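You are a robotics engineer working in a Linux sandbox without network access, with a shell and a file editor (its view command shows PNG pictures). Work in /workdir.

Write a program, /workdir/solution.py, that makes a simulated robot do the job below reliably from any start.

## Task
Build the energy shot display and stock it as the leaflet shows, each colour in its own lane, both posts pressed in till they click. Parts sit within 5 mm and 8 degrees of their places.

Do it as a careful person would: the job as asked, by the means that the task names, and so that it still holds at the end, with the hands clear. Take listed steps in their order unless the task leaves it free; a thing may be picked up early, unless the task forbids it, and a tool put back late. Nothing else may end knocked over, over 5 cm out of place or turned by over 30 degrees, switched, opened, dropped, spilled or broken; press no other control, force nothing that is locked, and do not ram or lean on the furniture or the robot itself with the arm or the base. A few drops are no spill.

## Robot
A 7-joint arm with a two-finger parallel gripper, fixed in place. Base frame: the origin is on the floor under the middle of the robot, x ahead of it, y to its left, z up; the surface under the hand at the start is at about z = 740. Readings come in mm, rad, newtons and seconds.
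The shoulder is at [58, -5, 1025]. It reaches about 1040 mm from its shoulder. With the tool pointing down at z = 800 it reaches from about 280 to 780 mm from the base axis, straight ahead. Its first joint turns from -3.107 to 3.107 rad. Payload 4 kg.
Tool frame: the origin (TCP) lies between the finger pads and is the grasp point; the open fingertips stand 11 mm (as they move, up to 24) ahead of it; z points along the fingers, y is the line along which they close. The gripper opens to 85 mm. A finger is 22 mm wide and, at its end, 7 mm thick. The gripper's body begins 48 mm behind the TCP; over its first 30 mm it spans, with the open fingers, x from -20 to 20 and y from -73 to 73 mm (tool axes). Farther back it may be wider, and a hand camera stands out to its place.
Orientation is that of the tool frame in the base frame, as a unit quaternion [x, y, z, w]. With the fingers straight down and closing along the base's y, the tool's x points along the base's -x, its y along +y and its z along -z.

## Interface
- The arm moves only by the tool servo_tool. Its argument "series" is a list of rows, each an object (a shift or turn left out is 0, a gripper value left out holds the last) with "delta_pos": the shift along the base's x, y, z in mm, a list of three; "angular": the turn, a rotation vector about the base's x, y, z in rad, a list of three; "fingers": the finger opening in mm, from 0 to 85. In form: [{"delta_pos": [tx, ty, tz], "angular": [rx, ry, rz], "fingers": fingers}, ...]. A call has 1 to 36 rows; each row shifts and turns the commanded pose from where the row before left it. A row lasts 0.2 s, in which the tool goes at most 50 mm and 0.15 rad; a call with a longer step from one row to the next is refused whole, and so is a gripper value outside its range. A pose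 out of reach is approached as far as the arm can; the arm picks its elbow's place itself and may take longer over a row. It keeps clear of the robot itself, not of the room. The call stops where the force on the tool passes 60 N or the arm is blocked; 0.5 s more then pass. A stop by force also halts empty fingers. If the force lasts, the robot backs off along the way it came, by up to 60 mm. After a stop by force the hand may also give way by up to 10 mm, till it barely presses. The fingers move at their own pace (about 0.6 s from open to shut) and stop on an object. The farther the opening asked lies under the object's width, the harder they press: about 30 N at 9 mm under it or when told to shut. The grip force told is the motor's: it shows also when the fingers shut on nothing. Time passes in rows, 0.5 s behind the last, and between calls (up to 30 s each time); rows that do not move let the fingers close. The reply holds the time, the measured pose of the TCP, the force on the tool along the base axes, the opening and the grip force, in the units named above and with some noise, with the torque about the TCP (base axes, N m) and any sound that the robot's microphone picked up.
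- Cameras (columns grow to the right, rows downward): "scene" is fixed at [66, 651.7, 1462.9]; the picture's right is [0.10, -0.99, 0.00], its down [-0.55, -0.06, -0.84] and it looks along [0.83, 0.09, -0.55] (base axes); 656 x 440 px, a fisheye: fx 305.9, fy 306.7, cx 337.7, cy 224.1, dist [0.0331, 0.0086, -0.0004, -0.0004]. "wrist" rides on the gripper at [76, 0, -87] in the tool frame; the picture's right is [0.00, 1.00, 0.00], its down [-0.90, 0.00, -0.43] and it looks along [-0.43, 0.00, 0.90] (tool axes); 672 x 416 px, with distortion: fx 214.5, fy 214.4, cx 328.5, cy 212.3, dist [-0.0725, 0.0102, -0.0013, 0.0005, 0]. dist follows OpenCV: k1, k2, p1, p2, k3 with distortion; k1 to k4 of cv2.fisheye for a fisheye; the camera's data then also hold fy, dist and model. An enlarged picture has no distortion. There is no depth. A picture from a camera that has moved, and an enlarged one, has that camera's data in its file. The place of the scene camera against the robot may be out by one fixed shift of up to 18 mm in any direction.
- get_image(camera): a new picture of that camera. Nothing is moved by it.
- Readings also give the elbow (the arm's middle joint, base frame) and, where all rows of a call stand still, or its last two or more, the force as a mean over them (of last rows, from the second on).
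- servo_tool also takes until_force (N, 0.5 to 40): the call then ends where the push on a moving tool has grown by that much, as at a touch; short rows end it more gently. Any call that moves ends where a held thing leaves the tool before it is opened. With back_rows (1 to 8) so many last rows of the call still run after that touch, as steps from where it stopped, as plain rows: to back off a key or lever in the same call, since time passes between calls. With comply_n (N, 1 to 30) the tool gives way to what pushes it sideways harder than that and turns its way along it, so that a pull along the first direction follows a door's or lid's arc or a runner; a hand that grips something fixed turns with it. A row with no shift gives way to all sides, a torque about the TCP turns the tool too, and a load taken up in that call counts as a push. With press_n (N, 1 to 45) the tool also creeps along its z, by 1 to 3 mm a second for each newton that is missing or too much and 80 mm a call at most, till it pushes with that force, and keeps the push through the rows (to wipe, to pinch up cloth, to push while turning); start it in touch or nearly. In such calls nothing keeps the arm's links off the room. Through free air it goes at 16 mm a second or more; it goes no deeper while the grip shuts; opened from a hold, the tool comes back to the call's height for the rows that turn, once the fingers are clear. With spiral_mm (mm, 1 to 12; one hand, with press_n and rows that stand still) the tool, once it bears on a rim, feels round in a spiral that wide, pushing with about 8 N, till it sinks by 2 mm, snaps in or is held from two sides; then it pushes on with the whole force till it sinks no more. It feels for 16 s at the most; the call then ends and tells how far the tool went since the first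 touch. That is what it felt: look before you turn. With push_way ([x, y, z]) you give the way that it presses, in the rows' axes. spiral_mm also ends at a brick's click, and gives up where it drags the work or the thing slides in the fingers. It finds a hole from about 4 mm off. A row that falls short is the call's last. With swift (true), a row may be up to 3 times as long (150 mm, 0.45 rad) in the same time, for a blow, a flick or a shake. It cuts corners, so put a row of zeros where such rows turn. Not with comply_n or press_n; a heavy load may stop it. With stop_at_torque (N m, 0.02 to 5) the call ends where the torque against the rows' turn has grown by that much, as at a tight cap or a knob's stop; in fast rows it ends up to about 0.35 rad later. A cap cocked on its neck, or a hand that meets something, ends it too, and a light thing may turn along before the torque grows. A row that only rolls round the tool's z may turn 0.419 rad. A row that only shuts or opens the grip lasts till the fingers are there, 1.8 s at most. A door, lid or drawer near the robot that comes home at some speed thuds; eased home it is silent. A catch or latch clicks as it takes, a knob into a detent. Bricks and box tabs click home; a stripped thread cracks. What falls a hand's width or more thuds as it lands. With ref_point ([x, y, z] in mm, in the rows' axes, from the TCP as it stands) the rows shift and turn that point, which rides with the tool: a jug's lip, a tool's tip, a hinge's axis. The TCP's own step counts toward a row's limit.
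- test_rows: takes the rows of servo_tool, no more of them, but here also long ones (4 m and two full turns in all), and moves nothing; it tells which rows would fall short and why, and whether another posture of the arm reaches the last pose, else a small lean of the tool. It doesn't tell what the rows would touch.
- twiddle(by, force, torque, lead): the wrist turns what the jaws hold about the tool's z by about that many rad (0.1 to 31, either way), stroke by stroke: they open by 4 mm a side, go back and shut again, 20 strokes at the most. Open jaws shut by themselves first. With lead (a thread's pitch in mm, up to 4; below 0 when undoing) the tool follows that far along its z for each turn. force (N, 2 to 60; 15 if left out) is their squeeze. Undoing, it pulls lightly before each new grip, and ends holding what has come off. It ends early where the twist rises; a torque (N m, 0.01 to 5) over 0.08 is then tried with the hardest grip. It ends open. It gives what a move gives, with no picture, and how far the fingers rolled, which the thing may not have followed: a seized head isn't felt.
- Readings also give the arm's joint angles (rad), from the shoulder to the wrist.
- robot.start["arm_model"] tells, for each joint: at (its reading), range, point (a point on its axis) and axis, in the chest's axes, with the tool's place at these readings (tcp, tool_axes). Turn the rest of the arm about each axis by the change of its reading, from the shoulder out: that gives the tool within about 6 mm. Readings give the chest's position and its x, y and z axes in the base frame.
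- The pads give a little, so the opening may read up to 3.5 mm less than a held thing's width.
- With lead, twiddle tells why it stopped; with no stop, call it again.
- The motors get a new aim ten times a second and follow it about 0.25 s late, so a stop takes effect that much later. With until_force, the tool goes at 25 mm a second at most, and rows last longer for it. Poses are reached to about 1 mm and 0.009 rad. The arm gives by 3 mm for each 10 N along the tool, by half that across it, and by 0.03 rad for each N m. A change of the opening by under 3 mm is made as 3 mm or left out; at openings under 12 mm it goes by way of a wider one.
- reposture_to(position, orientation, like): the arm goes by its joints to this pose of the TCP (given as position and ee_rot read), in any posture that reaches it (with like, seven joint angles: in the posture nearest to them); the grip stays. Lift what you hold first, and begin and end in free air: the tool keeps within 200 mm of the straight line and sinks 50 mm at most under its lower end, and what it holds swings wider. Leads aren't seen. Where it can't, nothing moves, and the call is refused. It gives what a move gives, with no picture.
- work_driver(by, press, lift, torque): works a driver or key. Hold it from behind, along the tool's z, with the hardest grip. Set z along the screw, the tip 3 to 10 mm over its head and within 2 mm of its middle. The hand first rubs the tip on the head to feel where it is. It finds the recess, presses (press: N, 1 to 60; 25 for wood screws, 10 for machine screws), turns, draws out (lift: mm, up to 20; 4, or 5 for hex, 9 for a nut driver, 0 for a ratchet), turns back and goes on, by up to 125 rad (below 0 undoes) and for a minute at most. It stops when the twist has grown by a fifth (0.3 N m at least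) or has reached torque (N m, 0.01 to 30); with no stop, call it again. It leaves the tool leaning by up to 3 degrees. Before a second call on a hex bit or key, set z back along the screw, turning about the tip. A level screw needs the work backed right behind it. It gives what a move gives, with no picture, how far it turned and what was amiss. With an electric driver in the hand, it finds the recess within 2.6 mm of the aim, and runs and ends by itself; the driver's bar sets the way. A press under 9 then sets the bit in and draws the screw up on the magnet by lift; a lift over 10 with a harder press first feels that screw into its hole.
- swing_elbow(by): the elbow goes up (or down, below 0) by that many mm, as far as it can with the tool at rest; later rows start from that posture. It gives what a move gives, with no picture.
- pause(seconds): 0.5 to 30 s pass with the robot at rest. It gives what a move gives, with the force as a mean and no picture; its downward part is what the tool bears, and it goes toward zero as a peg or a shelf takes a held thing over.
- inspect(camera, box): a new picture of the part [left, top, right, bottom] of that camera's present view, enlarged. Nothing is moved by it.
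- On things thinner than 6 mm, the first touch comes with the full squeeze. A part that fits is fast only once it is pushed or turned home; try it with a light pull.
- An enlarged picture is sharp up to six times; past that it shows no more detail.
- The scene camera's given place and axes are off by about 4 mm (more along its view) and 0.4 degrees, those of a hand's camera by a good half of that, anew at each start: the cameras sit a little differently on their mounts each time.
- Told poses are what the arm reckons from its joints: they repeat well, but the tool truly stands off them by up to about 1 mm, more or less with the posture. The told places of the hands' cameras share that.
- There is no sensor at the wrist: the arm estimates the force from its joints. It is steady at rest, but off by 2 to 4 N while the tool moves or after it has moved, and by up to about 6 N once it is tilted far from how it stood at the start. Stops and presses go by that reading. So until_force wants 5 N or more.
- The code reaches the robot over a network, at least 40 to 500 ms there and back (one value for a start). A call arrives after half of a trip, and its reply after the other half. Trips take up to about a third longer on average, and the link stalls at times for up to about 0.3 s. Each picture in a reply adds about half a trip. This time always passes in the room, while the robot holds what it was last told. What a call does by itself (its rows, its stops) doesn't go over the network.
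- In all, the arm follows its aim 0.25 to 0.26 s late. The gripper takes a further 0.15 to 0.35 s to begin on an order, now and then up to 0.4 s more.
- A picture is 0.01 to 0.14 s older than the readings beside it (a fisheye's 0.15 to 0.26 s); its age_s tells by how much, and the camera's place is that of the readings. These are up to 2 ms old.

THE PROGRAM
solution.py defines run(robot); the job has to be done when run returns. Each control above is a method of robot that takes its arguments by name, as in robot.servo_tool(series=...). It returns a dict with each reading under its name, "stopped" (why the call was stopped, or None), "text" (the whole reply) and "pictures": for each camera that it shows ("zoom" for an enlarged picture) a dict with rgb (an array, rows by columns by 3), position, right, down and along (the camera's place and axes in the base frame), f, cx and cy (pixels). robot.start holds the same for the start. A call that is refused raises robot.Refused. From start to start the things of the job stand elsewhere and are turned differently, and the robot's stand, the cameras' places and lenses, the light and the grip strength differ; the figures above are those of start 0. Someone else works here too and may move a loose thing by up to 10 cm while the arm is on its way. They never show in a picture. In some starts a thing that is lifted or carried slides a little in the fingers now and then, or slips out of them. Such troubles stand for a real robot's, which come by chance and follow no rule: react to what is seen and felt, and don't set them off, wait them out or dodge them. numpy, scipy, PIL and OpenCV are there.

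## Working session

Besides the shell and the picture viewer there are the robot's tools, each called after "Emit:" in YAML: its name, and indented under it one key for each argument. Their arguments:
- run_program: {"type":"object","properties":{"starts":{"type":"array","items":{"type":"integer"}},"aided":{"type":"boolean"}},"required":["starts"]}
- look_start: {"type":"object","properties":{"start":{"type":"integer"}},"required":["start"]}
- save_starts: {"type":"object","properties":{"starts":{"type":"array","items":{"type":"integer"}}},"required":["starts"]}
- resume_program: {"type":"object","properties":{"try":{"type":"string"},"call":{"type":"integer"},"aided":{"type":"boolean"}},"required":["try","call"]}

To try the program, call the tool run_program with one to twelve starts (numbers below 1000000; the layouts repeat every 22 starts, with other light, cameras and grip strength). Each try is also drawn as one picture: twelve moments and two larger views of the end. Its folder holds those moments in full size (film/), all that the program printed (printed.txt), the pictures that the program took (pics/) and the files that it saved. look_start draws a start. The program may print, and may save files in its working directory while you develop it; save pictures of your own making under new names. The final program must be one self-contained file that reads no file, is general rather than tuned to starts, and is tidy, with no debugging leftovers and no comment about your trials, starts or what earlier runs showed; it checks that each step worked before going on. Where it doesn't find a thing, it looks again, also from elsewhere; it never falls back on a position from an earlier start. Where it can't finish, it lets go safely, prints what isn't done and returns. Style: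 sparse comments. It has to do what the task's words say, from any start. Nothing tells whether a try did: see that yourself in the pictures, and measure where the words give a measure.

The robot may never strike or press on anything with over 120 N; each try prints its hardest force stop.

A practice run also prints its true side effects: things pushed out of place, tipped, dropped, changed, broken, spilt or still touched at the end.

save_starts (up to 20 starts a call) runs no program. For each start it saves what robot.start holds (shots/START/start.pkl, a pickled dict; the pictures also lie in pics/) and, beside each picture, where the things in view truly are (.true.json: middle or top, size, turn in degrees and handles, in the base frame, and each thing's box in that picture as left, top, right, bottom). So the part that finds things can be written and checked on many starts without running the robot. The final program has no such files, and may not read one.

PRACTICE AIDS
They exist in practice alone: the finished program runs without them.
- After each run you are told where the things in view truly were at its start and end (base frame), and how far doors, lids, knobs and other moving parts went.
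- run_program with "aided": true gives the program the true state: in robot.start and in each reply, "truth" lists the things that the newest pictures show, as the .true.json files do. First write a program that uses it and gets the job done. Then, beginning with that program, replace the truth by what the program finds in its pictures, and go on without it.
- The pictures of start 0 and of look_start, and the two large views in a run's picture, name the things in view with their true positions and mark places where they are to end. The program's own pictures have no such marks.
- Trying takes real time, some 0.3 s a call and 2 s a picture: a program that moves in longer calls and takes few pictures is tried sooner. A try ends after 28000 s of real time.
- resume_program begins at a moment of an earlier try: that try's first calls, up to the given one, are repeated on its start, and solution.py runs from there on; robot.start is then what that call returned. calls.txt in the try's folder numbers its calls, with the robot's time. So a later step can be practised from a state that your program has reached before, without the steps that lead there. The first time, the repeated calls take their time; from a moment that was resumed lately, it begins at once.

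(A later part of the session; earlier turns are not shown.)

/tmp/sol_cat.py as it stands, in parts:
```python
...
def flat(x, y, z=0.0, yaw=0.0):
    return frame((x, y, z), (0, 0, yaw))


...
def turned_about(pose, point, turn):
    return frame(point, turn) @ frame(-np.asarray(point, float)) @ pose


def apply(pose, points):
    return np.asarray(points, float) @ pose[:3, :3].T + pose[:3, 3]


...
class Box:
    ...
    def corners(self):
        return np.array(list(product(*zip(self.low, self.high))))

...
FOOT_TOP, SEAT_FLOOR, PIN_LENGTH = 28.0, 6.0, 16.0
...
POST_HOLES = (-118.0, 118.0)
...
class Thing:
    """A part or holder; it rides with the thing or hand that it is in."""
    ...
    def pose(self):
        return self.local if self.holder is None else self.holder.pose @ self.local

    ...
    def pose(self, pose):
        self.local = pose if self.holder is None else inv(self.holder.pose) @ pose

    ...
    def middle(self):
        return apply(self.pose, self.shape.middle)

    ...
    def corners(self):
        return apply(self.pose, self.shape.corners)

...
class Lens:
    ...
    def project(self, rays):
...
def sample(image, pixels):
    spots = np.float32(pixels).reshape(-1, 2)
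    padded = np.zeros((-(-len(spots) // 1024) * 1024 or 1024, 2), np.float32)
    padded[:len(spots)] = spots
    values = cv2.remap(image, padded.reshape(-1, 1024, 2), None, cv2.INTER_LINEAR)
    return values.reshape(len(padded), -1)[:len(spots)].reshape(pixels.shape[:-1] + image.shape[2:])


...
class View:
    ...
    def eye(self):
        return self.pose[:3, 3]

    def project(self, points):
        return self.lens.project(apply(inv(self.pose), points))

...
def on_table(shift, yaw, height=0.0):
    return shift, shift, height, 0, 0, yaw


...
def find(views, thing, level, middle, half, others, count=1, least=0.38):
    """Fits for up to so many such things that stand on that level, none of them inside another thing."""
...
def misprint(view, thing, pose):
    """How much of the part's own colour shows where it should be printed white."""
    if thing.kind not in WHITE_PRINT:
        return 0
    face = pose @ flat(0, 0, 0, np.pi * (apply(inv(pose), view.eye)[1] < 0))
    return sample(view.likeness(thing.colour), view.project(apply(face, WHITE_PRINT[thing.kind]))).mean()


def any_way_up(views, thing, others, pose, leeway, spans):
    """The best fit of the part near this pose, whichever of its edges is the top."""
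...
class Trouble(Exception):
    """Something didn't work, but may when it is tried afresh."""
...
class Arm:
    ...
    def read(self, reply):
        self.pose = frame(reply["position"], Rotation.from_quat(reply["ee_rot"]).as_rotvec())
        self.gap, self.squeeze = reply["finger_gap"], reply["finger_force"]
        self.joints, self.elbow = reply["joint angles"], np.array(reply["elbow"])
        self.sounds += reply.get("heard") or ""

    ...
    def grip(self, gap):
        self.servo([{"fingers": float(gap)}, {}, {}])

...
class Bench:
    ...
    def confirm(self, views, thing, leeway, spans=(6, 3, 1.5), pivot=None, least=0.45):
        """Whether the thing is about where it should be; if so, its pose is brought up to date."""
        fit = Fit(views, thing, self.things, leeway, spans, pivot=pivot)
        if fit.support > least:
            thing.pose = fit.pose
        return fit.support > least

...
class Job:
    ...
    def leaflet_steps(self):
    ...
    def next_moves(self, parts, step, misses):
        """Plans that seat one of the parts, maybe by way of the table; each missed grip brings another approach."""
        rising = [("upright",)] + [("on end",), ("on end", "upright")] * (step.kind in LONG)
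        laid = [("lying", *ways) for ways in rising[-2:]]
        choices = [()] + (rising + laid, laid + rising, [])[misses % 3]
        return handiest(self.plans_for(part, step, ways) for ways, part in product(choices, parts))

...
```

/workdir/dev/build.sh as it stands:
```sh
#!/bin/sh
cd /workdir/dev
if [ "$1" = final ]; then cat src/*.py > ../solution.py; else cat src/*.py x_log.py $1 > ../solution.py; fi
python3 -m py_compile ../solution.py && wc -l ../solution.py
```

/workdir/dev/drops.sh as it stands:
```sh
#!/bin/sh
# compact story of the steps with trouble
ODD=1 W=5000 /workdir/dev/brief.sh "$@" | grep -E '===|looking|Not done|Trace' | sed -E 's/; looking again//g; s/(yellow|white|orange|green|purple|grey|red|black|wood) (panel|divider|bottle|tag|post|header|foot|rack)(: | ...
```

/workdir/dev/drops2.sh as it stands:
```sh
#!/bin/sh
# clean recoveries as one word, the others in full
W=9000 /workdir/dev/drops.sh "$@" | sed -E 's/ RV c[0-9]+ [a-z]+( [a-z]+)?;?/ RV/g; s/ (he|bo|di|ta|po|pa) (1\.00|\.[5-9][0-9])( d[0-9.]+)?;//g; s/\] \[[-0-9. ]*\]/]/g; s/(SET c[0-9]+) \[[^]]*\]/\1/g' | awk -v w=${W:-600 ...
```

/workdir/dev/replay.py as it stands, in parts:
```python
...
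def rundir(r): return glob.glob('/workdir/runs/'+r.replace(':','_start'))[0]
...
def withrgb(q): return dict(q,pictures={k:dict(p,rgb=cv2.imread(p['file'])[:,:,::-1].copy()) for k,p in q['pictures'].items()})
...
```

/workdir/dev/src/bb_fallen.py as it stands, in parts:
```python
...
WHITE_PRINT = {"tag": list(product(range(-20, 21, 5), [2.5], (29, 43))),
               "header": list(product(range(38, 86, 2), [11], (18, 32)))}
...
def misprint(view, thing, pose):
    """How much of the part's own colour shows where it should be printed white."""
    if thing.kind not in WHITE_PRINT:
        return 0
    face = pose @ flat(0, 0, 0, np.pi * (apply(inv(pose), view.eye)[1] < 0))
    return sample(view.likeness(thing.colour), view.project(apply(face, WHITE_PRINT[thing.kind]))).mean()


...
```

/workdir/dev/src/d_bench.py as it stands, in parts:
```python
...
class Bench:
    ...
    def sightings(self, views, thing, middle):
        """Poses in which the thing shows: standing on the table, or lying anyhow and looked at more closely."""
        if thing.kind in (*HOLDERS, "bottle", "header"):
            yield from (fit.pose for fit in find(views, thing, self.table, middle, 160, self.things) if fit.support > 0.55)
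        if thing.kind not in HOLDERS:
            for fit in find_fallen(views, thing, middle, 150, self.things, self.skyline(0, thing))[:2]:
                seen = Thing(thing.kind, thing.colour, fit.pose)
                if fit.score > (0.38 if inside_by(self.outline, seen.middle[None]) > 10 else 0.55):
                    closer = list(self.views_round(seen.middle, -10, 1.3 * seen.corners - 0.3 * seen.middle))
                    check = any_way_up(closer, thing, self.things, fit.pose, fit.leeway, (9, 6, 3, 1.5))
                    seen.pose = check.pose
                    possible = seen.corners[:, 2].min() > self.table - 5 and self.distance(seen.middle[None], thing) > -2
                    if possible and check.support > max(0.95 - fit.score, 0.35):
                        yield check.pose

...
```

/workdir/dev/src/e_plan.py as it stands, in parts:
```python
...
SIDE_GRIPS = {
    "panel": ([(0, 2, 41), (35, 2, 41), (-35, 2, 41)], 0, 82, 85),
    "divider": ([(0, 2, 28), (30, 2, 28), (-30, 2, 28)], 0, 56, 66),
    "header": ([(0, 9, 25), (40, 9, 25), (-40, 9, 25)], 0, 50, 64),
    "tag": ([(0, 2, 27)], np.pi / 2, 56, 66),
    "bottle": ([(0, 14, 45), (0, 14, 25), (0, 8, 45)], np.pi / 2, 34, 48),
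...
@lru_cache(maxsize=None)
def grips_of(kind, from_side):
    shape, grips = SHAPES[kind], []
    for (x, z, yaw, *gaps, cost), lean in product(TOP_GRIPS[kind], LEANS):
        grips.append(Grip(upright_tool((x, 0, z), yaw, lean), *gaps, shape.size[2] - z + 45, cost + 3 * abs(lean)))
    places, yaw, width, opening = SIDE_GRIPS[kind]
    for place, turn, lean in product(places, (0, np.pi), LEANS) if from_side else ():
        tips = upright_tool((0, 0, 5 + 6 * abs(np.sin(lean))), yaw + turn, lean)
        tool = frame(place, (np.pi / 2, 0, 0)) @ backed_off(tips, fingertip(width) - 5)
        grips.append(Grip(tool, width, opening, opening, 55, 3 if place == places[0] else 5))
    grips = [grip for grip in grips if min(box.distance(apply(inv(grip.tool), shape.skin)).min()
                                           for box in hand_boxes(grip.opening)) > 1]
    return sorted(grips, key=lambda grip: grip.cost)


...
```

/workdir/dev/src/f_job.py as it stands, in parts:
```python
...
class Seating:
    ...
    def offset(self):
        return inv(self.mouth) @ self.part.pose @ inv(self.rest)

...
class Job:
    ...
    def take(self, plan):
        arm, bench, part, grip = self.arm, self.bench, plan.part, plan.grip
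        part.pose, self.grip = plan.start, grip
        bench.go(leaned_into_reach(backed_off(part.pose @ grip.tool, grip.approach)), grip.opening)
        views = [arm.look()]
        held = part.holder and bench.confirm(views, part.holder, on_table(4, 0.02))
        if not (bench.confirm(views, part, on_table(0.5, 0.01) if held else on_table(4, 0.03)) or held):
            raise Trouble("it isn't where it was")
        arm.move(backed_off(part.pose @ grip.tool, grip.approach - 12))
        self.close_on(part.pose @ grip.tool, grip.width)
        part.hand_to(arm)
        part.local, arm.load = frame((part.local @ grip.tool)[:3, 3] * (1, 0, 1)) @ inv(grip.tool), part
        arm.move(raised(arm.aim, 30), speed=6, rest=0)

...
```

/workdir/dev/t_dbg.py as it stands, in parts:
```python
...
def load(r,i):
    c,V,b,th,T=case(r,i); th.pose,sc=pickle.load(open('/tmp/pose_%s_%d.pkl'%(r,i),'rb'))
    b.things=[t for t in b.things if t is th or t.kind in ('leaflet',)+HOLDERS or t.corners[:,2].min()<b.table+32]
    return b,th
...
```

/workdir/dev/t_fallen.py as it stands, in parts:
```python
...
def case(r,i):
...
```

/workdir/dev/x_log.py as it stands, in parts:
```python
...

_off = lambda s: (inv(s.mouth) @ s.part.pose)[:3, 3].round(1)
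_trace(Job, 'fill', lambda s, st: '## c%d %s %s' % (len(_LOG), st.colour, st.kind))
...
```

Emit:
run_program:
  starts: [5,11,14,19]
  aided: true

```text
start 5: the program ran to its end; ended at 2050 s after 850 calls; force stops 0; side effects: none; picture: runs/023_start5/film.png
truly, at the start (base frame, mm): display foot middle [500.0, 115.0, 763.0], turned -173.0 degrees; lane divider middle [490.0, 563.0, 782.0], turned 6.0 degrees; lane divider middle [495.0, 513.0, 782.0], turned 6.0 degrees; lane divider middle [500.0, 464.0, 782.0], turned 6.0 degrees; lane divider middle [505.0, 414.0, 782.0], turned 6.0 degrees; yellow panel middle [612.0, 500.0, 795.0], turned -84.0 degrees; header sign middle [315.0, 126.0, 774.0], turned -83.0 degrees; orange price tag middle [353.0, 474.0, 779.0], turned -84.0 degrees; orange shot bottle middle [619.0, -238.0, 796.0], turned -111.0 degrees; orange shot bottle middle [323.0, -92.0, 796.0], turned -12.0 degrees; orange shot bottle middle [399.0, -155.0, 796.0], turned 115.0 degrees; green price tag middle [397.0, 390.0, 779.0], turned -84.0 degrees; green shot bottle middle [389.0, -87.0, 796.0], turned 177.0 degrees; green shot bottle middle [626.0, -33.0, 796.0], turned 24.0 degrees; green shot bottle middle [720.0, -29.0, 796.0], turned -139.0 degrees; purple price tag middle [379.0, 565.0, 779.0], turned -84.0 degrees
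truly, at the end (base frame, mm): display foot middle [500.0, 115.0, 763.0], turned -173.0 degrees; lane divider middle [381.0, 105.0, 783.0], turned 97.0 degrees; lane divider middle [460.0, 114.0, 783.0], turned 97.0 degrees; lane divider middle [540.0, 124.0, 783.0], turned 97.0 degrees; lane divider middle [619.0, 133.0, 783.0], turned 97.0 degrees; yellow panel middle [510.0, 38.0, 796.0], turned 7.0 degrees; header sign middle [511.0, 27.0, 915.0], turned -174.0 degrees; orange price tag middle [570.0, 214.0, 780.0], turned 7.0 degrees; orange shot bottle middle [574.0, 175.0, 802.0], turned -60.0 degrees; orange shot bottle middle [579.0, 129.0, 802.0], turned 10.0 degrees; orange shot bottle middle [585.0, 82.0, 802.0], turned -163.0 degrees; green price tag middle [490.0, 205.0, 780.0], turned 7.0 degrees; green shot bottle middle [500.0, 119.0, 802.0], turned 124.0 degrees; green shot bottle middle [505.0, 74.0, 802.0], turned 92.0 degrees; green shot bottle middle [495.0, 165.0, 802.0], turned -87.0 degrees; purple price tag middle [411.0, 195.0, 780.0], turned 7.0 degrees
                                                                                                                                                                                                                                                                                                                                                                                                                                                                                                                                                                                                                                                                                                                                                                                                                                                                                                                                                                                                                                                                                                                                                                                                                                                                                                                                                 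                                                                                                                                                                                                                                                                                                                                                                                                                                                                                                                                                                                                                                                                                                                                                                                                                                                                                                                                                                                                                                                                                                                                                                                                                                                 .

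start 11: the program ran to its end; ended at 2134 s after 851 calls; force stops 0; side effects: none; picture: runs/023_start11/film.png
truly, at the start (base frame, mm): display foot middle [497.0, -30.0, 744.0], turned -84.0 degrees; lane divider middle [483.0, 393.0, 763.0], turned 10.0 degrees; lane divider middle [492.0, 344.0, 763.0], turned 10.0 degrees; lane divider middle [501.0, 295.0, 763.0], turned 10.0 degrees; lane divider middle [510.0, 246.0, 763.0], turned 10.0 degrees; yellow panel middle [609.0, 340.0, 776.0], turned -80.0 degrees; header sign middle [325.0, -104.0, 755.0], turned -85.0 degrees; orange price tag middle [354.0, 293.0, 760.0], turned -80.0 degrees; orange shot bottle middle [653.0, -314.0, 777.0], turned 129.0 degrees; orange shot bottle middle [347.0, -400.0, 777.0], turned -97.0 degrees; orange shot bottle middle [525.0, -300.0, 777.0], turned -31.0 degrees; green price tag middle [404.0, 213.0, 760.0], turned -80.0 degrees; green shot bottle middle [545.0, -383.0, 777.0], turned -36.0 degrees; green shot bottle middle [493.0, -231.0, 777.0], turned 17.0 degrees; green shot bottle middle [604.0, -485.0, 777.0], turned 168.0 degrees; purple price tag middle [372.0, 386.0, 760.0], turned -80.0 degrees
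truly, at the end (base frame, mm): display foot middle [497.0, -30.0, 744.0], turned -84.0 degrees; lane divider middle [507.0, -150.0, 764.0], turned -174.0 degrees; lane divider middle [498.0, -70.0, 764.0], turned 6.0 degrees; lane divider middle [489.0, 10.0, 764.0], turned 7.0 degrees; lane divider middle [479.0, 89.0, 764.0], turned 6.0 degrees; yellow panel middle [576.0, -21.0, 777.0], turned 96.0 degrees; header sign middle [584.0, -20.0, 896.0], turned -83.0 degrees; orange price tag middle [398.0, 40.0, 761.0], turned 96.0 degrees; orange shot bottle middle [439.0, 44.0, 783.0], turned -150.0 degrees; orange shot bottle middle [484.0, 49.0, 783.0], turned 74.0 degrees; orange shot bottle middle [530.0, 54.0, 783.0], turned -25.0 degrees; green price tag middle [407.0, -40.0, 761.0], turned -84.0 degrees; green shot bottle middle [539.0, -25.0, 783.0], turned 15.0 degrees; green shot bottle middle [493.0, -31.0, 783.0], turned -92.0 degrees; green shot bottle middle [448.0, -35.0, 783.0], turned -110.0 degrees; purple price tag middle [417.0, -119.0, 761.0], turned 97.0 degrees
                                                                                                                                                                                                                                                                                                                                                                                                                                                                                                                                                                                                                                                                                                                                                                                                                                                                                                                                                                                                                                                                                                                                                                                                                                                                                                                                              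                                                                                                                                                                                                                                                                                                                                                                                                                                                                                                                                                                                                                                                                                                                                                                                                                                                                                                                                                                                                                                                                                                                                                                                                                                                    .

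start 14: the program ran to its end; ended at 3922 s after 1787 calls; force stops 0; side effects: none; picture: runs/023_start14/film.png
truly, at the start (base frame, mm): display foot middle [386.0, 433.0, 747.0], turned 30.0 degrees; lane divider middle [51.0, 696.0, 766.0], turned 59.0 degrees; lane divider middle [94.0, 670.0, 766.0], turned 59.0 degrees; lane divider middle [137.0, 644.0, 766.0], turned 59.0 degrees; lane divider middle [179.0, 618.0, 766.0], turned 59.0 degrees; yellow panel middle [175.0, 755.0, 779.0], turned -31.0 degrees; header sign middle [177.0, 297.0, 758.0], turned -40.0 degrees; orange price tag middle [40.0, 533.0, 763.0], turned -31.0 degrees; orange shot bottle middle [652.0, 416.0, 780.0], turned -172.0 degrees; orange shot bottle middle [615.0, 37.0, 780.0], turned -18.0 degrees; orange shot bottle middle [710.0, 71.0, 780.0], turned 135.0 degrees; green price tag middle [133.0, 517.0, 763.0], turned -31.0 degrees; green shot bottle middle [572.0, 300.0, 780.0], turned -1.0 degrees; green shot bottle middle [706.0, 364.0, 780.0], turned 23.0 degrees; green shot bottle middle [353.0, 192.0, 780.0], turned 95.0 degrees; purple price tag middle [-17.0, 609.0, 763.0], turned -31.0 degrees
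truly, at the end (base frame, mm): display foot middle [386.0, 433.0, 747.0], turned 30.0 degrees; lane divider middle [492.0, 490.0, 767.0], turned 120.0 degrees; lane divider middle [423.0, 449.0, 767.0], turned 120.0 degrees; lane divider middle [352.0, 409.0, 768.0], turned 120.0 degrees; lane divider middle [284.0, 370.0, 767.0], turned 120.0 degrees; yellow panel middle [347.0, 501.0, 780.0], turned 30.0 degrees; header sign middle [546.0, 273.0, 758.0], turned 30.0 degrees; orange price tag middle [362.0, 315.0, 764.0], turned -150.0 degrees; orange shot bottle middle [341.0, 350.0, 786.0], turned -82.0 degrees; orange shot bottle middle [319.0, 389.0, 786.0], turned 11.0 degrees; orange shot bottle middle [295.0, 429.0, 786.0], turned 152.0 degrees; green price tag middle [431.0, 355.0, 764.0], turned -150.0 degrees; green shot bottle middle [365.0, 470.0, 786.0], turned 58.0 degrees; green shot bottle middle [410.0, 390.0, 786.0], turned 143.0 degrees; green shot bottle middle [388.0, 430.0, 786.0], turned 163.0 degrees; purple price tag middle [336.0, 455.0, 787.0], turned 30.0 degrees
                                                                                                                                                                                                                                                                                                                                                                                                                                                                                                                                                                                                                                                                                                                                                                                                                                                                                                                                                                                                                                                                                                                                                                                                                                                                                                                                      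                                                                                                                                                                                                                                                                                                                                                                                                                                                                                                                                                                                                                                                                                                                                                                                                                                                                                                                                                                                                                                                                                                                                                                                                                                                            .

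start 19: the program ran to its end; ended at 2609 s after 910 calls; force stops 0; side effects: none; picture: runs/023_start19/film.png
truly, at the start (base frame, mm): display foot middle [283.0, 489.0, 760.0], turned -139.0 degrees; lane divider middle [79.0, 765.0, 779.0], turned 33.0 degrees; lane divider middle [106.0, 723.0, 779.0], turned 33.0 degrees; lane divider middle [134.0, 682.0, 779.0], turned 33.0 degrees; lane divider middle [161.0, 640.0, 779.0], turned 33.0 degrees; yellow panel middle [216.0, 766.0, 792.0], turned -57.0 degrees; header sign middle [123.0, 363.0, 771.0], turned -50.0 degrees; orange price tag middle [-1.0, 623.0, 776.0], turned -57.0 degrees; orange shot bottle middle [580.0, 307.0, 793.0], turned -89.0 degrees; orange shot bottle middle [518.0, 548.0, 793.0], turned -97.0 degrees; orange shot bottle middle [523.0, 52.0, 793.0], turned -131.0 degrees; green price tag middle [76.0, 569.0, 776.0], turned -57.0 degrees; green shot bottle middle [487.0, 327.0, 793.0], turned -140.0 degrees; green shot bottle middle [424.0, 209.0, 793.0], turned 116.0 degrees; green shot bottle middle [321.0, 131.0, 793.0], turned -67.0 degrees; purple price tag middle [-20.0, 716.0, 776.0], turned -57.0 degrees
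truly, at the end (base frame, mm): display foot middle [289.0, 476.0, 760.0], turned -134.0 degrees; lane divider middle [78.0, 766.0, 779.0], turned 33.0 degrees; lane divider middle [258.0, 451.0, 780.0], turned 136.0 degrees; lane divider middle [315.0, 508.0, 780.0], turned 136.0 degrees; lane divider middle [370.0, 565.0, 780.0], turned 136.0 degrees; yellow panel middle [185.0, 410.0, 809.0], turned 136.0 degrees; header sign middle [352.0, 415.0, 913.0], turned 46.0 degrees; orange price tag middle [281.0, 597.0, 777.0], turned 46.0 degrees; orange shot bottle middle [375.0, 504.0, 799.0], turned -28.0 degrees; orange shot bottle middle [309.0, 569.0, 799.0], turned -155.0 degrees; orange shot bottle middle [342.0, 537.0, 799.0], turned -85.0 degrees; green price tag middle [225.0, 539.0, 777.0], turned 46.0 degrees; green shot bottle middle [254.0, 512.0, 799.0], turned -80.0 degrees; green shot bottle middle [319.0, 447.0, 799.0], turned 127.0 degrees; green shot bottle middle [286.0, 479.0, 799.0], turned -49.0 degrees; purple price tag middle [-21.0, 716.0, 776.0], turned -57.0 degrees
                                                                                                                                                                                                                                                                                                                                                                                                                                                                                                                                                                                                                                                                                                                                                                                                                                                                                                                                                                                                                                                                                                                                                                                                                                                                                                                                     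                                                                                                                                                                                                                                                                                                                                                                                                                                                                                                                                                                                                                                                                                                                                                                                                                                                                                                                                                                                                                                                                                                                                                                                                                                                             .
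```

```bash
cd /workdir && dev/drops2.sh $(cd runs; ls -d 023_*)
```

```text
=== 023_start11
ok:panel(0) 
## c135 divider DROP c143;divider SLIP; RV .28 d2.5; F1 divider .96/0.97; at [530 243 753.]; PLAN 5 8 4 0; SET c169; PLAN 7 8; SET c182;divider SLIP; RV .78; di .22 d2.2; F2 divider .99/0.98; at [698 -110 733.]; PLAN 7 8; SET c208; touch 1.5; down [-1.5 -0 -22.];
ok:bottle(2) 
## c334 bottle bo .10;bottle GONE; RV .73; bo .13 d2.8; at [535 -334 777.]; down [-0.5 .1 -22.4];
ok:bottle(2) 
## c507 tag DROP c515;tag SLIP; RV .16 d1.7; F5 tag .72/0.66; at [439 141 733.]; PLAN 15 6 2; SET c541; PLAN 6 2; SET c554; ta .15 d2.0;tag GONE; RV .25 d1.5; F6 tag .82/0.83; at [597 -257 733.]; PLAN 9 2; SET c590; down [0.5 -0.4 -19.2];
## c612 tag DROP c620;tag SLIP; RV .14; F7 tag .60/0.87; at [552 98 782.]; PLAN ; DRAG c640; RV .13; F8 tag .69/0.64; at [551 146 733.]; PLAN 5 8 1; SET c669;tag SLIP; RV .10; F9 tag .80/0.78; at [679 -51 733.]; PLAN 5 7 1; SET c696; PLAN 7 1; SET c710; down [-0.3 -0.6 -22.2];
## c776 header DROP c789;header SLIP; RVheader the arm doesn't get there; RV .16; F10 header .64/0.87; at [539 -21 841.]; PLAN 5 3; SET c825; touch 1.2; down [0.1 -0.2 -16.1];The display is built and stocked.;cpu 390 clock 2134.1; .;
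=== 023_start14
## c33 panel DROP c41;panel SLIP; RV .11 d4.4; F0 panel .90/0.95; at [256 727 757.]; PLAN 5 6; touch -0.5; down [33.2 .5 102.2]; touch -0.4; down [34.4 -0.2 101.4]; touch -0.2; down [35.8 -0.1 101.2]; touch .3; down [41.2 1.7 73.]; pa .09 d1.4; touch -1.2; down [-0 -0.6 -22.];
ok:divider(4) ok:bottle(2) ok:bottle(0) ok:tag(1) 
## c576 tag DROP c584;tag SLIP; RV .15 d1.5; F5 tag .58/0.86; at [336 455 788.]; PLAN ; DRAG c603;tag no grip gets at it; RV .73; at [335 455 788.]; PLAN ; DRAG c612;tag no grip gets at it; RV .67; at [336 455 788.]; PLAN ; DRAG c621;tag no grip gets at it; RV .72; at [336 455 788.]; PLAN ; DRAG c630;tag no grip gets at it; RV .69; at [336 455 788.]; PLAN ; DRAG c639;tag no grip gets at it; RV .72; at [336 455 788.]; PLAN ; DRAG c648;tag no grip gets at it; RV .68; at [335 455 788.]; PLAN ; DRAG c657;tag no grip gets at it; RV .69; at [336 455 788.]; PLAN ; DRAG c666;tag no grip gets at it; RV
## c772 header DROP c780;header SLIP; RV .07; at [263 613 759.]; touch .9; down [-0.3 .2 -0.1]; touch .2; down [-0.7 .2 .1]; touch -0.3; down [1.3 . -0.1]; touch .1; down [-0.8 2.1 .1]; touch .1; down [-2.1 -0.1 -0.]; touch -0.0; down [-0.6 -2.5 .3]; touch .2; down [2.3 3.1 .]; touch -0.1; down [-2.5 2.5 .2]; touch -0.0; down [-2.2 -2.7 .]; touch .1; down [2.1 -2.7 -0.1]; touch .1; down [3.7 . -0.1]; touch .2; down [-4 .1 .3];header it doesn't go in; SET c941; RV .91; at [546 273 759.]; touch 1.3; down [-0.3 . -0.1]; touch .1; down [-0.5 .3 .2]; touch .2; down [2 .2 .]; touch .1; down [-1 2.2 
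=== 023_start19
## c32 panel DROP c40;panel SLIP; RV .10 d2.6; F0 panel .80/0.91; at [266 684 775.]; PLAN 4 5; touch -5.0; down [-47.7 -0 94.9]; touch -0.4; down [-47.3 -0.1 94.6]; touch .3; down [-45.8 -0 94.7]; touch -0.5; down [-41.3 1.3 72.9]; pa .25;panel the fingers don't get round it; RV .12 d2.9; pa .18 d5.4; F1 panel .53/0.73; at [185 411 808.]; PLAN ; DRAG c138;panel no grip gets at it; RV .93; at [185 410 808.]; PLAN ; DRAG c147;panel no grip gets at it; RV .92; at [185 410 808.]; PLAN ; DRAG c156;panel no grip gets at it; RV .88; at [185 410 808.]; PLAN ; DRAG c165;panel no grip gets at it; RV .86
## c303 divider PLAN ; DRAG c303;divider no grip gets at it; RV .91; at [79 766 780.]; PLAN ; DRAG c312;divider no grip gets at it; RV .92; at [78 766 780.]; PLAN ; DRAG c321;divider no grip gets at it; RV .91; at [79 766 780.]; PLAN ; DRAG c330;divider no grip gets at it; RV .90; at [79 766 780.]; PLAN ; DRAG c339;divider no grip gets at it; RV .91; at [79 766 780.]; PLAN ; DRAG c348;divider no grip gets at it; RV .87; at [79 766 780.]; PLAN ; DRAG c357;divider no grip gets at it; RV .88; at [78 766 780.]; PLAN ; DRAG c366;divider no grip gets at it; RV .90; at [79 766 780.]; PLAN ; DRAG c375
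ok:bottle(0) ok:bottle(0) ok:tag(1) 
## c681 tag PLAN ; DRAG c681;tag no grip gets at it; RV .87; at [-21 716 777.]; PLAN ; DRAG c690;tag no grip gets at it; RV .87; at [-21 716 777.]; PLAN ; DRAG c699;tag no grip gets at it; RV .90; at [-21 716 777.]; PLAN ; DRAG c708;tag no grip gets at it; RV .88; at [-21 716 777.]; PLAN ; DRAG c717;tag no grip gets at it; RV .89; at [-21 716 777.]; PLAN ; DRAG c726;tag no grip gets at it; RV .91; at [-21 716 777.]; PLAN ; DRAG c735;tag no grip gets at it; RV .88; at [-21 716 777.]; PLAN ; DRAG c744;tag no grip gets at it; RV .88; at [-21 717 777.]; PLAN ; DRAG c753;tag no grip gets at it; RV 
ok:header(0) 
=== 023_start5
## c33 panel DROP c41;panel SLIP; RV .10 d1.3; F0 panel .84/0.95; at [622 342 766.]; PLAN 5 6 4; SET c67; PLAN 6 4; touch -0.3; down [-47.4 .2 94.6]; touch -0.0; down [-47 -0.5 94.7]; touch .0; down [-45.8 -0.1 94.8]; touch -0.2; down [-47.2 1.3 94.5]; touch -0.0; down [-48.7 -0 94.6]; touch -0.0; down [-48.1 -1.5 94.4]; touch -0.1; down [-39.9 1.9 72.8]; pa .33; touch 1.1; down [-4.5 -0.1 -5.3]; touch .2; down [-2.2 -0.1 -22.2];
ok:divider(2) ok:bottle(2) ok:bottle(2) ok:tag(2) 
## c651 tag DROP c659;tag SLIP; RV .93; ta .12 d3.1; F5 tag .76/0.69; at [422 250 751.]; PLAN 5 6 1; SET c685; PLAN 6 1; SET c699; ta .07 d3.1;tag GONE; RV .86; ta .24; F6 tag .76/0.68; at [404 -85 751.]; PLAN 6 1; SET c734; down [0.1 -0.2 -21.9];
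ok:header(0) 
```

```bash
cd /workdir/dev; python3 - <<'E'
def sub(f,a,b,n=1):
    s=open('src/'+f).read(); assert s.count(a)>=1,(f,a); open('src/'+f,'w').write(s.replace(a,b) if n==0 else s.replace(a,b,n))
sub('f_job.py','''        if not (bench.confirm(views, part, on_table(0.5, 0.01) if held else on_table(4, 0.03)) or held):
            raise Trouble("it isn't where it was")
''','''        if part.holder is bench.foot:
            slot = flat(*part.middle[:2], bench.table + FOOT_TOP / 2)
            bench.confirm(views, part, (1, 1, 0, 0.08, 0.08, 0.01), (14, 9, 5, 3, 1.5), slot)
        elif not (bench.confirm(views, part, on_table(0.5, 0.01) if held else on_table(4, 0.03)) or held):
            raise Trouble("it isn't where it was")
''')
sub('e_plan.py','''    places, yaw, width, opening = SIDE_GRIPS[kind]
    for place, turn''','''    if any_side:
        overturned = turned_about(np.eye(4), shape.middle, (0, np.pi, 0))
        grips += [grip._replace(tool=overturned @ grip.tool) for grip in grips if grip.width == shape.size[1]]
    places, yaw, width, opening = SIDE_GRIPS[kind]
    for place, turn''')
sub('e_plan.py','from_side','any_side',0)
s=open('x_log.py').read().replace("(inv(s.mouth) @ s.part.pose)[:3, 3]","s.offset[:3, 3]"); open('x_log.py','w').write(s)
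E
timeout 500 python3 - <<'E'
from t_fallen import *
def test(V,b,th,tag):
    o=[t for t in b.things if t is not th]
    fl=th.pose@turned_about(np.eye(4),th.shape.middle,(0,np.pi,0))
    f=any_way_up(V,th,o,th.pose,on_table(2,0.02),(3,1.5))
    print(tag,np.round([[misprint(v,th,p) for v in V] for p in (th.pose,fl)],1).tolist(),round(f.pose[2,2]))
for r,k0,p in (('023:14',781,(263,613)),('023:14',946,(546,273)),('020:1',939,(307,367)),('020:4',921,(249,278)),('020:4',949,(511,40)),('020:10',786,(290,213)),('020:10',814,(467,118))):
    c,V,b,_,_=case(r,0); L=replay.load(r); m=V[0].mount
    V=[View(list(replay.withrgb(q)['pictures'].values())[0],m,85) for n,_,q in L[k0:k0+13] if n=='get_image'][:3]
    th=Thing('header','red',np.eye(4)); b.things=[b.foot]
    th.pose=find(V,th,b.table,np.array([*p,0]),100,b.things)[0].pose
    test(V,b,th,r)
# lean of the panel on end
for r in ('023:5','023:14','023:19'):
    L=replay.load(r)
    for k in range(60,135):
        if L[k][0]=='get_image':
            for t in L[k][2]['truth']:
                if 'panel' in t['name'] and L[k-1][2].get('finger_gap',0)<30: print(r,k,t['centre'],t['tilt'],t['yaw'],L[k-1][2]['position'])
E
```

```text
023:14 [[0.6000000238418579, 0.5, 0.30000001192092896], [0.4000000059604645, 0.4000000059604645, 0.20000000298023224]] 1
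023:14 [[0.6000000238418579, 0.800000011920929, 0.5], [0.30000001192092896, 0.699999988079071, 0.4000000059604645]] 1
020:1 [[0.8999999761581421, 1.0, 0.5], [1.0, 1.0, 0.4000000059604645]] 1
020:4 [[0.10000000149011612, 0.5, 0.30000001192092896], [0.10000000149011612, 0.699999988079071, 0.4000000059604645]] 1
020:4 [[0.4000000059604645, 0.6000000238418579, 0.4000000059604645], [0.5, 0.5, 0.800000011920929]] 1
020:10 [[0.5, 0.5, 0.20000000298023224], [0.6000000238418579, 0.699999988079071, 0.20000000298023224]] 1
020:10 [[0.5, 0.20000000298023224, 0.4000000059604645], [0.699999988079071, 0.20000000298023224, 0.6000000238418579]] 1
023:14 115 [280.0, 368.0, 835.0] 90 -150.0 [323.6, 301.1, 833.3]
023:14 122 [346.0, 501.0, 888.0] 0 30.0 [321.8, 486.1, 920.7]
023:14 134 [348.0, 499.0, 781.0] 2 30.0 [179.4, 618.3, 839.6]
```

```bash
cd /workdir/dev && timeout 500 python3 - <<'E'
from t_fallen import *
ims=[]
for r,k0,p in (('023:14',946,(546,273)),('020:4',949,(511,40))):
    c,V,b,_,_=case(r,0); L=replay.load(r); m=V[0].mount
    Q=[q for n,_,q in L[k0:k0+13] if n=='get_image'][:3]
    print([(t['centre'],t['tilt']) for t in Q[0]['truth'] if 'header' in t['name']])
    for q in Q:
        v=View(list(replay.withrgb(q)['pictures'].values())[0],m,85)
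        u,w=np.int32(v.project(np.array([*p,780.]))); im=cv2.copyMakeBorder(np.uint8(255*(v.rgb/255)**0.7),200,200,200,200,0)
        ims.append(im[w+70:w+330,u+50:u+350])
cv2.imwrite('/workdir/v/m.png',np.vstack([np.hstack(ims[:3]),np.hstack(ims[3:])])[...,::-1])
E
```

```text
[([546.0, 273.0, 758.0], 180)]
[([511.0, 39.0, 761.0], 0)]
```

View /workdir/v/m.png

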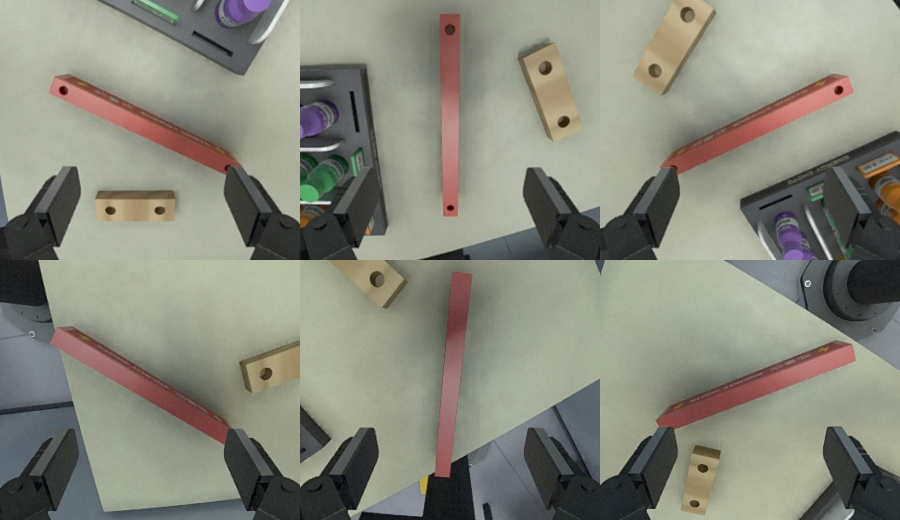

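```bash
cd /workdir/dev && python3 - <<'E'
def sub(f,a,b,n=1):
    s=open('src/'+f).read(); assert s.count(a)>=1,(f,a); open('src/'+f,'w').write(s.replace(a,b) if n==0 else s.replace(a,b,n))
sub('bb_fallen.py','''    """How much of the part's own colour shows where it should be printed white."""
    if thing.kind not in WHITE_PRINT:
        return 0
''','''    """What speaks against this way up: colour where the print is white, or holes in the header's top."""
    if thing.kind not in WHITE_PRINT:
        return 0
    if thing.kind == "header" and abs(pose[2, 2]) > 0.9:
        spots = [[(share * x, 0, thing.shape.size[2]) for x in POST_HOLES] for share in (1, 0.9)]
        holes, beside = sample(view.rgb, view.project(apply(pose, spots))).sum(axis=(1, 2)) + 1
        return 2 * (1 - holes / beside) * (pose[2, 2] > 0)
''')
sub('d_bench.py','''            yield from (fit.pose for fit in find(views, thing, self.table, middle, 160, self.things) if fit.support > 0.55)
''','''            for fit in find(views, thing, self.table, middle, 160, self.things):
                if thing.kind == "header":
                    fit = any_way_up(views, thing, self.things, fit.pose, on_table(2, 0.02), (2,))
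                if fit.support > 0.55:
                    yield fit.pose
''')
E
timeout 500 python3 - <<'E'
from t_fallen import *
def test(V,b,th,tag):
    o=[t for t in b.things if t is not th]
    f=any_way_up(V,th,o,th.pose,on_table(2,0.02),(2,))
    print(tag,np.round([misprint(v,th,th.pose) for v in V],1),round(f.pose[2,2]),round(f.support,2)); return f
for r,k0,p in (('023:14',781,(263,613)),('023:14',946,(546,273)),('020:1',939,(307,367)),('020:4',921,(249,278)),('020:4',949,(511,40)),('020:10',786,(290,213)),('020:10',814,(467,118))):
    c,V,b,_,_=case(r,len(pickle.load(open(replay.rundir(r)+'/fallen.pkl','rb')))-1); L=replay.load(r); m=V[0].mount
    V=[View(list(replay.withrgb(q)['pictures'].values())[0],m,85) for n,_,q in L[k0:k0+13] if n=='get_image'][:3]
    th=Thing('header','red',np.eye(4)); b.things=[t for t in b.things[:-1] if t.kind!='header' and t.corners[:,2].min()<b.table+30]
    th.pose=find(V,th,b.table,np.array([*p,0]),100,b.things)[0].pose
    th.pose=test(V,b,th,r).pose; b.things.append(th)
    j=Job.__new__(Job); j.bench=b; j.arm=b.arm
    print([round(p.cost) for p in j.next_moves([th],j.leaflet_steps()[-1],0)])
E
```

```text
023:14 [1.4 1.4 1. ] -1 0.83
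[19, 3]
023:14 [1.5 1.6 1.6] -1 0.91
[5, 3]
020:1 [-0.   0.  -0.1] 1 0.99
[1]
020:4 [0.5 0.8 0.1] -1 0.84
[3, 3]
020:4 [-0.  -0.  -0.1] 1 0.9
[0]
020:10 [0.  0.1 0. ] 1 0.91
[0]
020:10 [-0.1  0.1 -0.1] 1 0.85
[0]
```

```bash
cd /workdir/dev && python3 - <<'E'
def sub(f,a,b,n=1):
    s=open('src/'+f).read(); assert s.count(a)>=1,(f,a); open('src/'+f,'w').write(s.replace(a,b) if n==0 else s.replace(a,b,n))
sub('bb_fallen.py','''.sum(axis=(1, 2)) + 1
        return 2 * (1 - holes / beside) *''','''.sum(axis=2) + 1
        return 2 * max(1 - (holes / beside).max(), 0) *''')
E
timeout 500 python3 - <<'E'
from t_fallen import *
for r,k0,p in (('023:14',781,(263,613)),('020:4',921,(249,278))):
    c,V,b,_,_=case(r,len(pickle.load(open(replay.rundir(r)+'/fallen.pkl','rb')))-1); L=replay.load(r); m=V[0].mount
    V=[View(list(replay.withrgb(q)['pictures'].values())[0],m,85) for n,_,q in L[k0:k0+13] if n=='get_image'][:3]
    th=Thing('header','red',np.eye(4)); b.things=[t for t in b.things[:-1] if t.kind!='header' and t.corners[:,2].min()<b.table+30]
    th.pose=find(V,th,b.table,np.array([*p,0]),100,b.things)[0].pose
    f=any_way_up(V,th,b.things,th.pose,on_table(2,0.02),(2,))
    print(r,np.round([misprint(v,th,th.pose) for v in V],1),round(f.pose[2,2]),round(f.support,2))
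E
cd ..; dev/build.sh
```

```text
023:14 [1.2 1.1 0.8] -1 0.83
020:4 [0.  0.  0.1] 1 0.84
1810 ../solution.py
```

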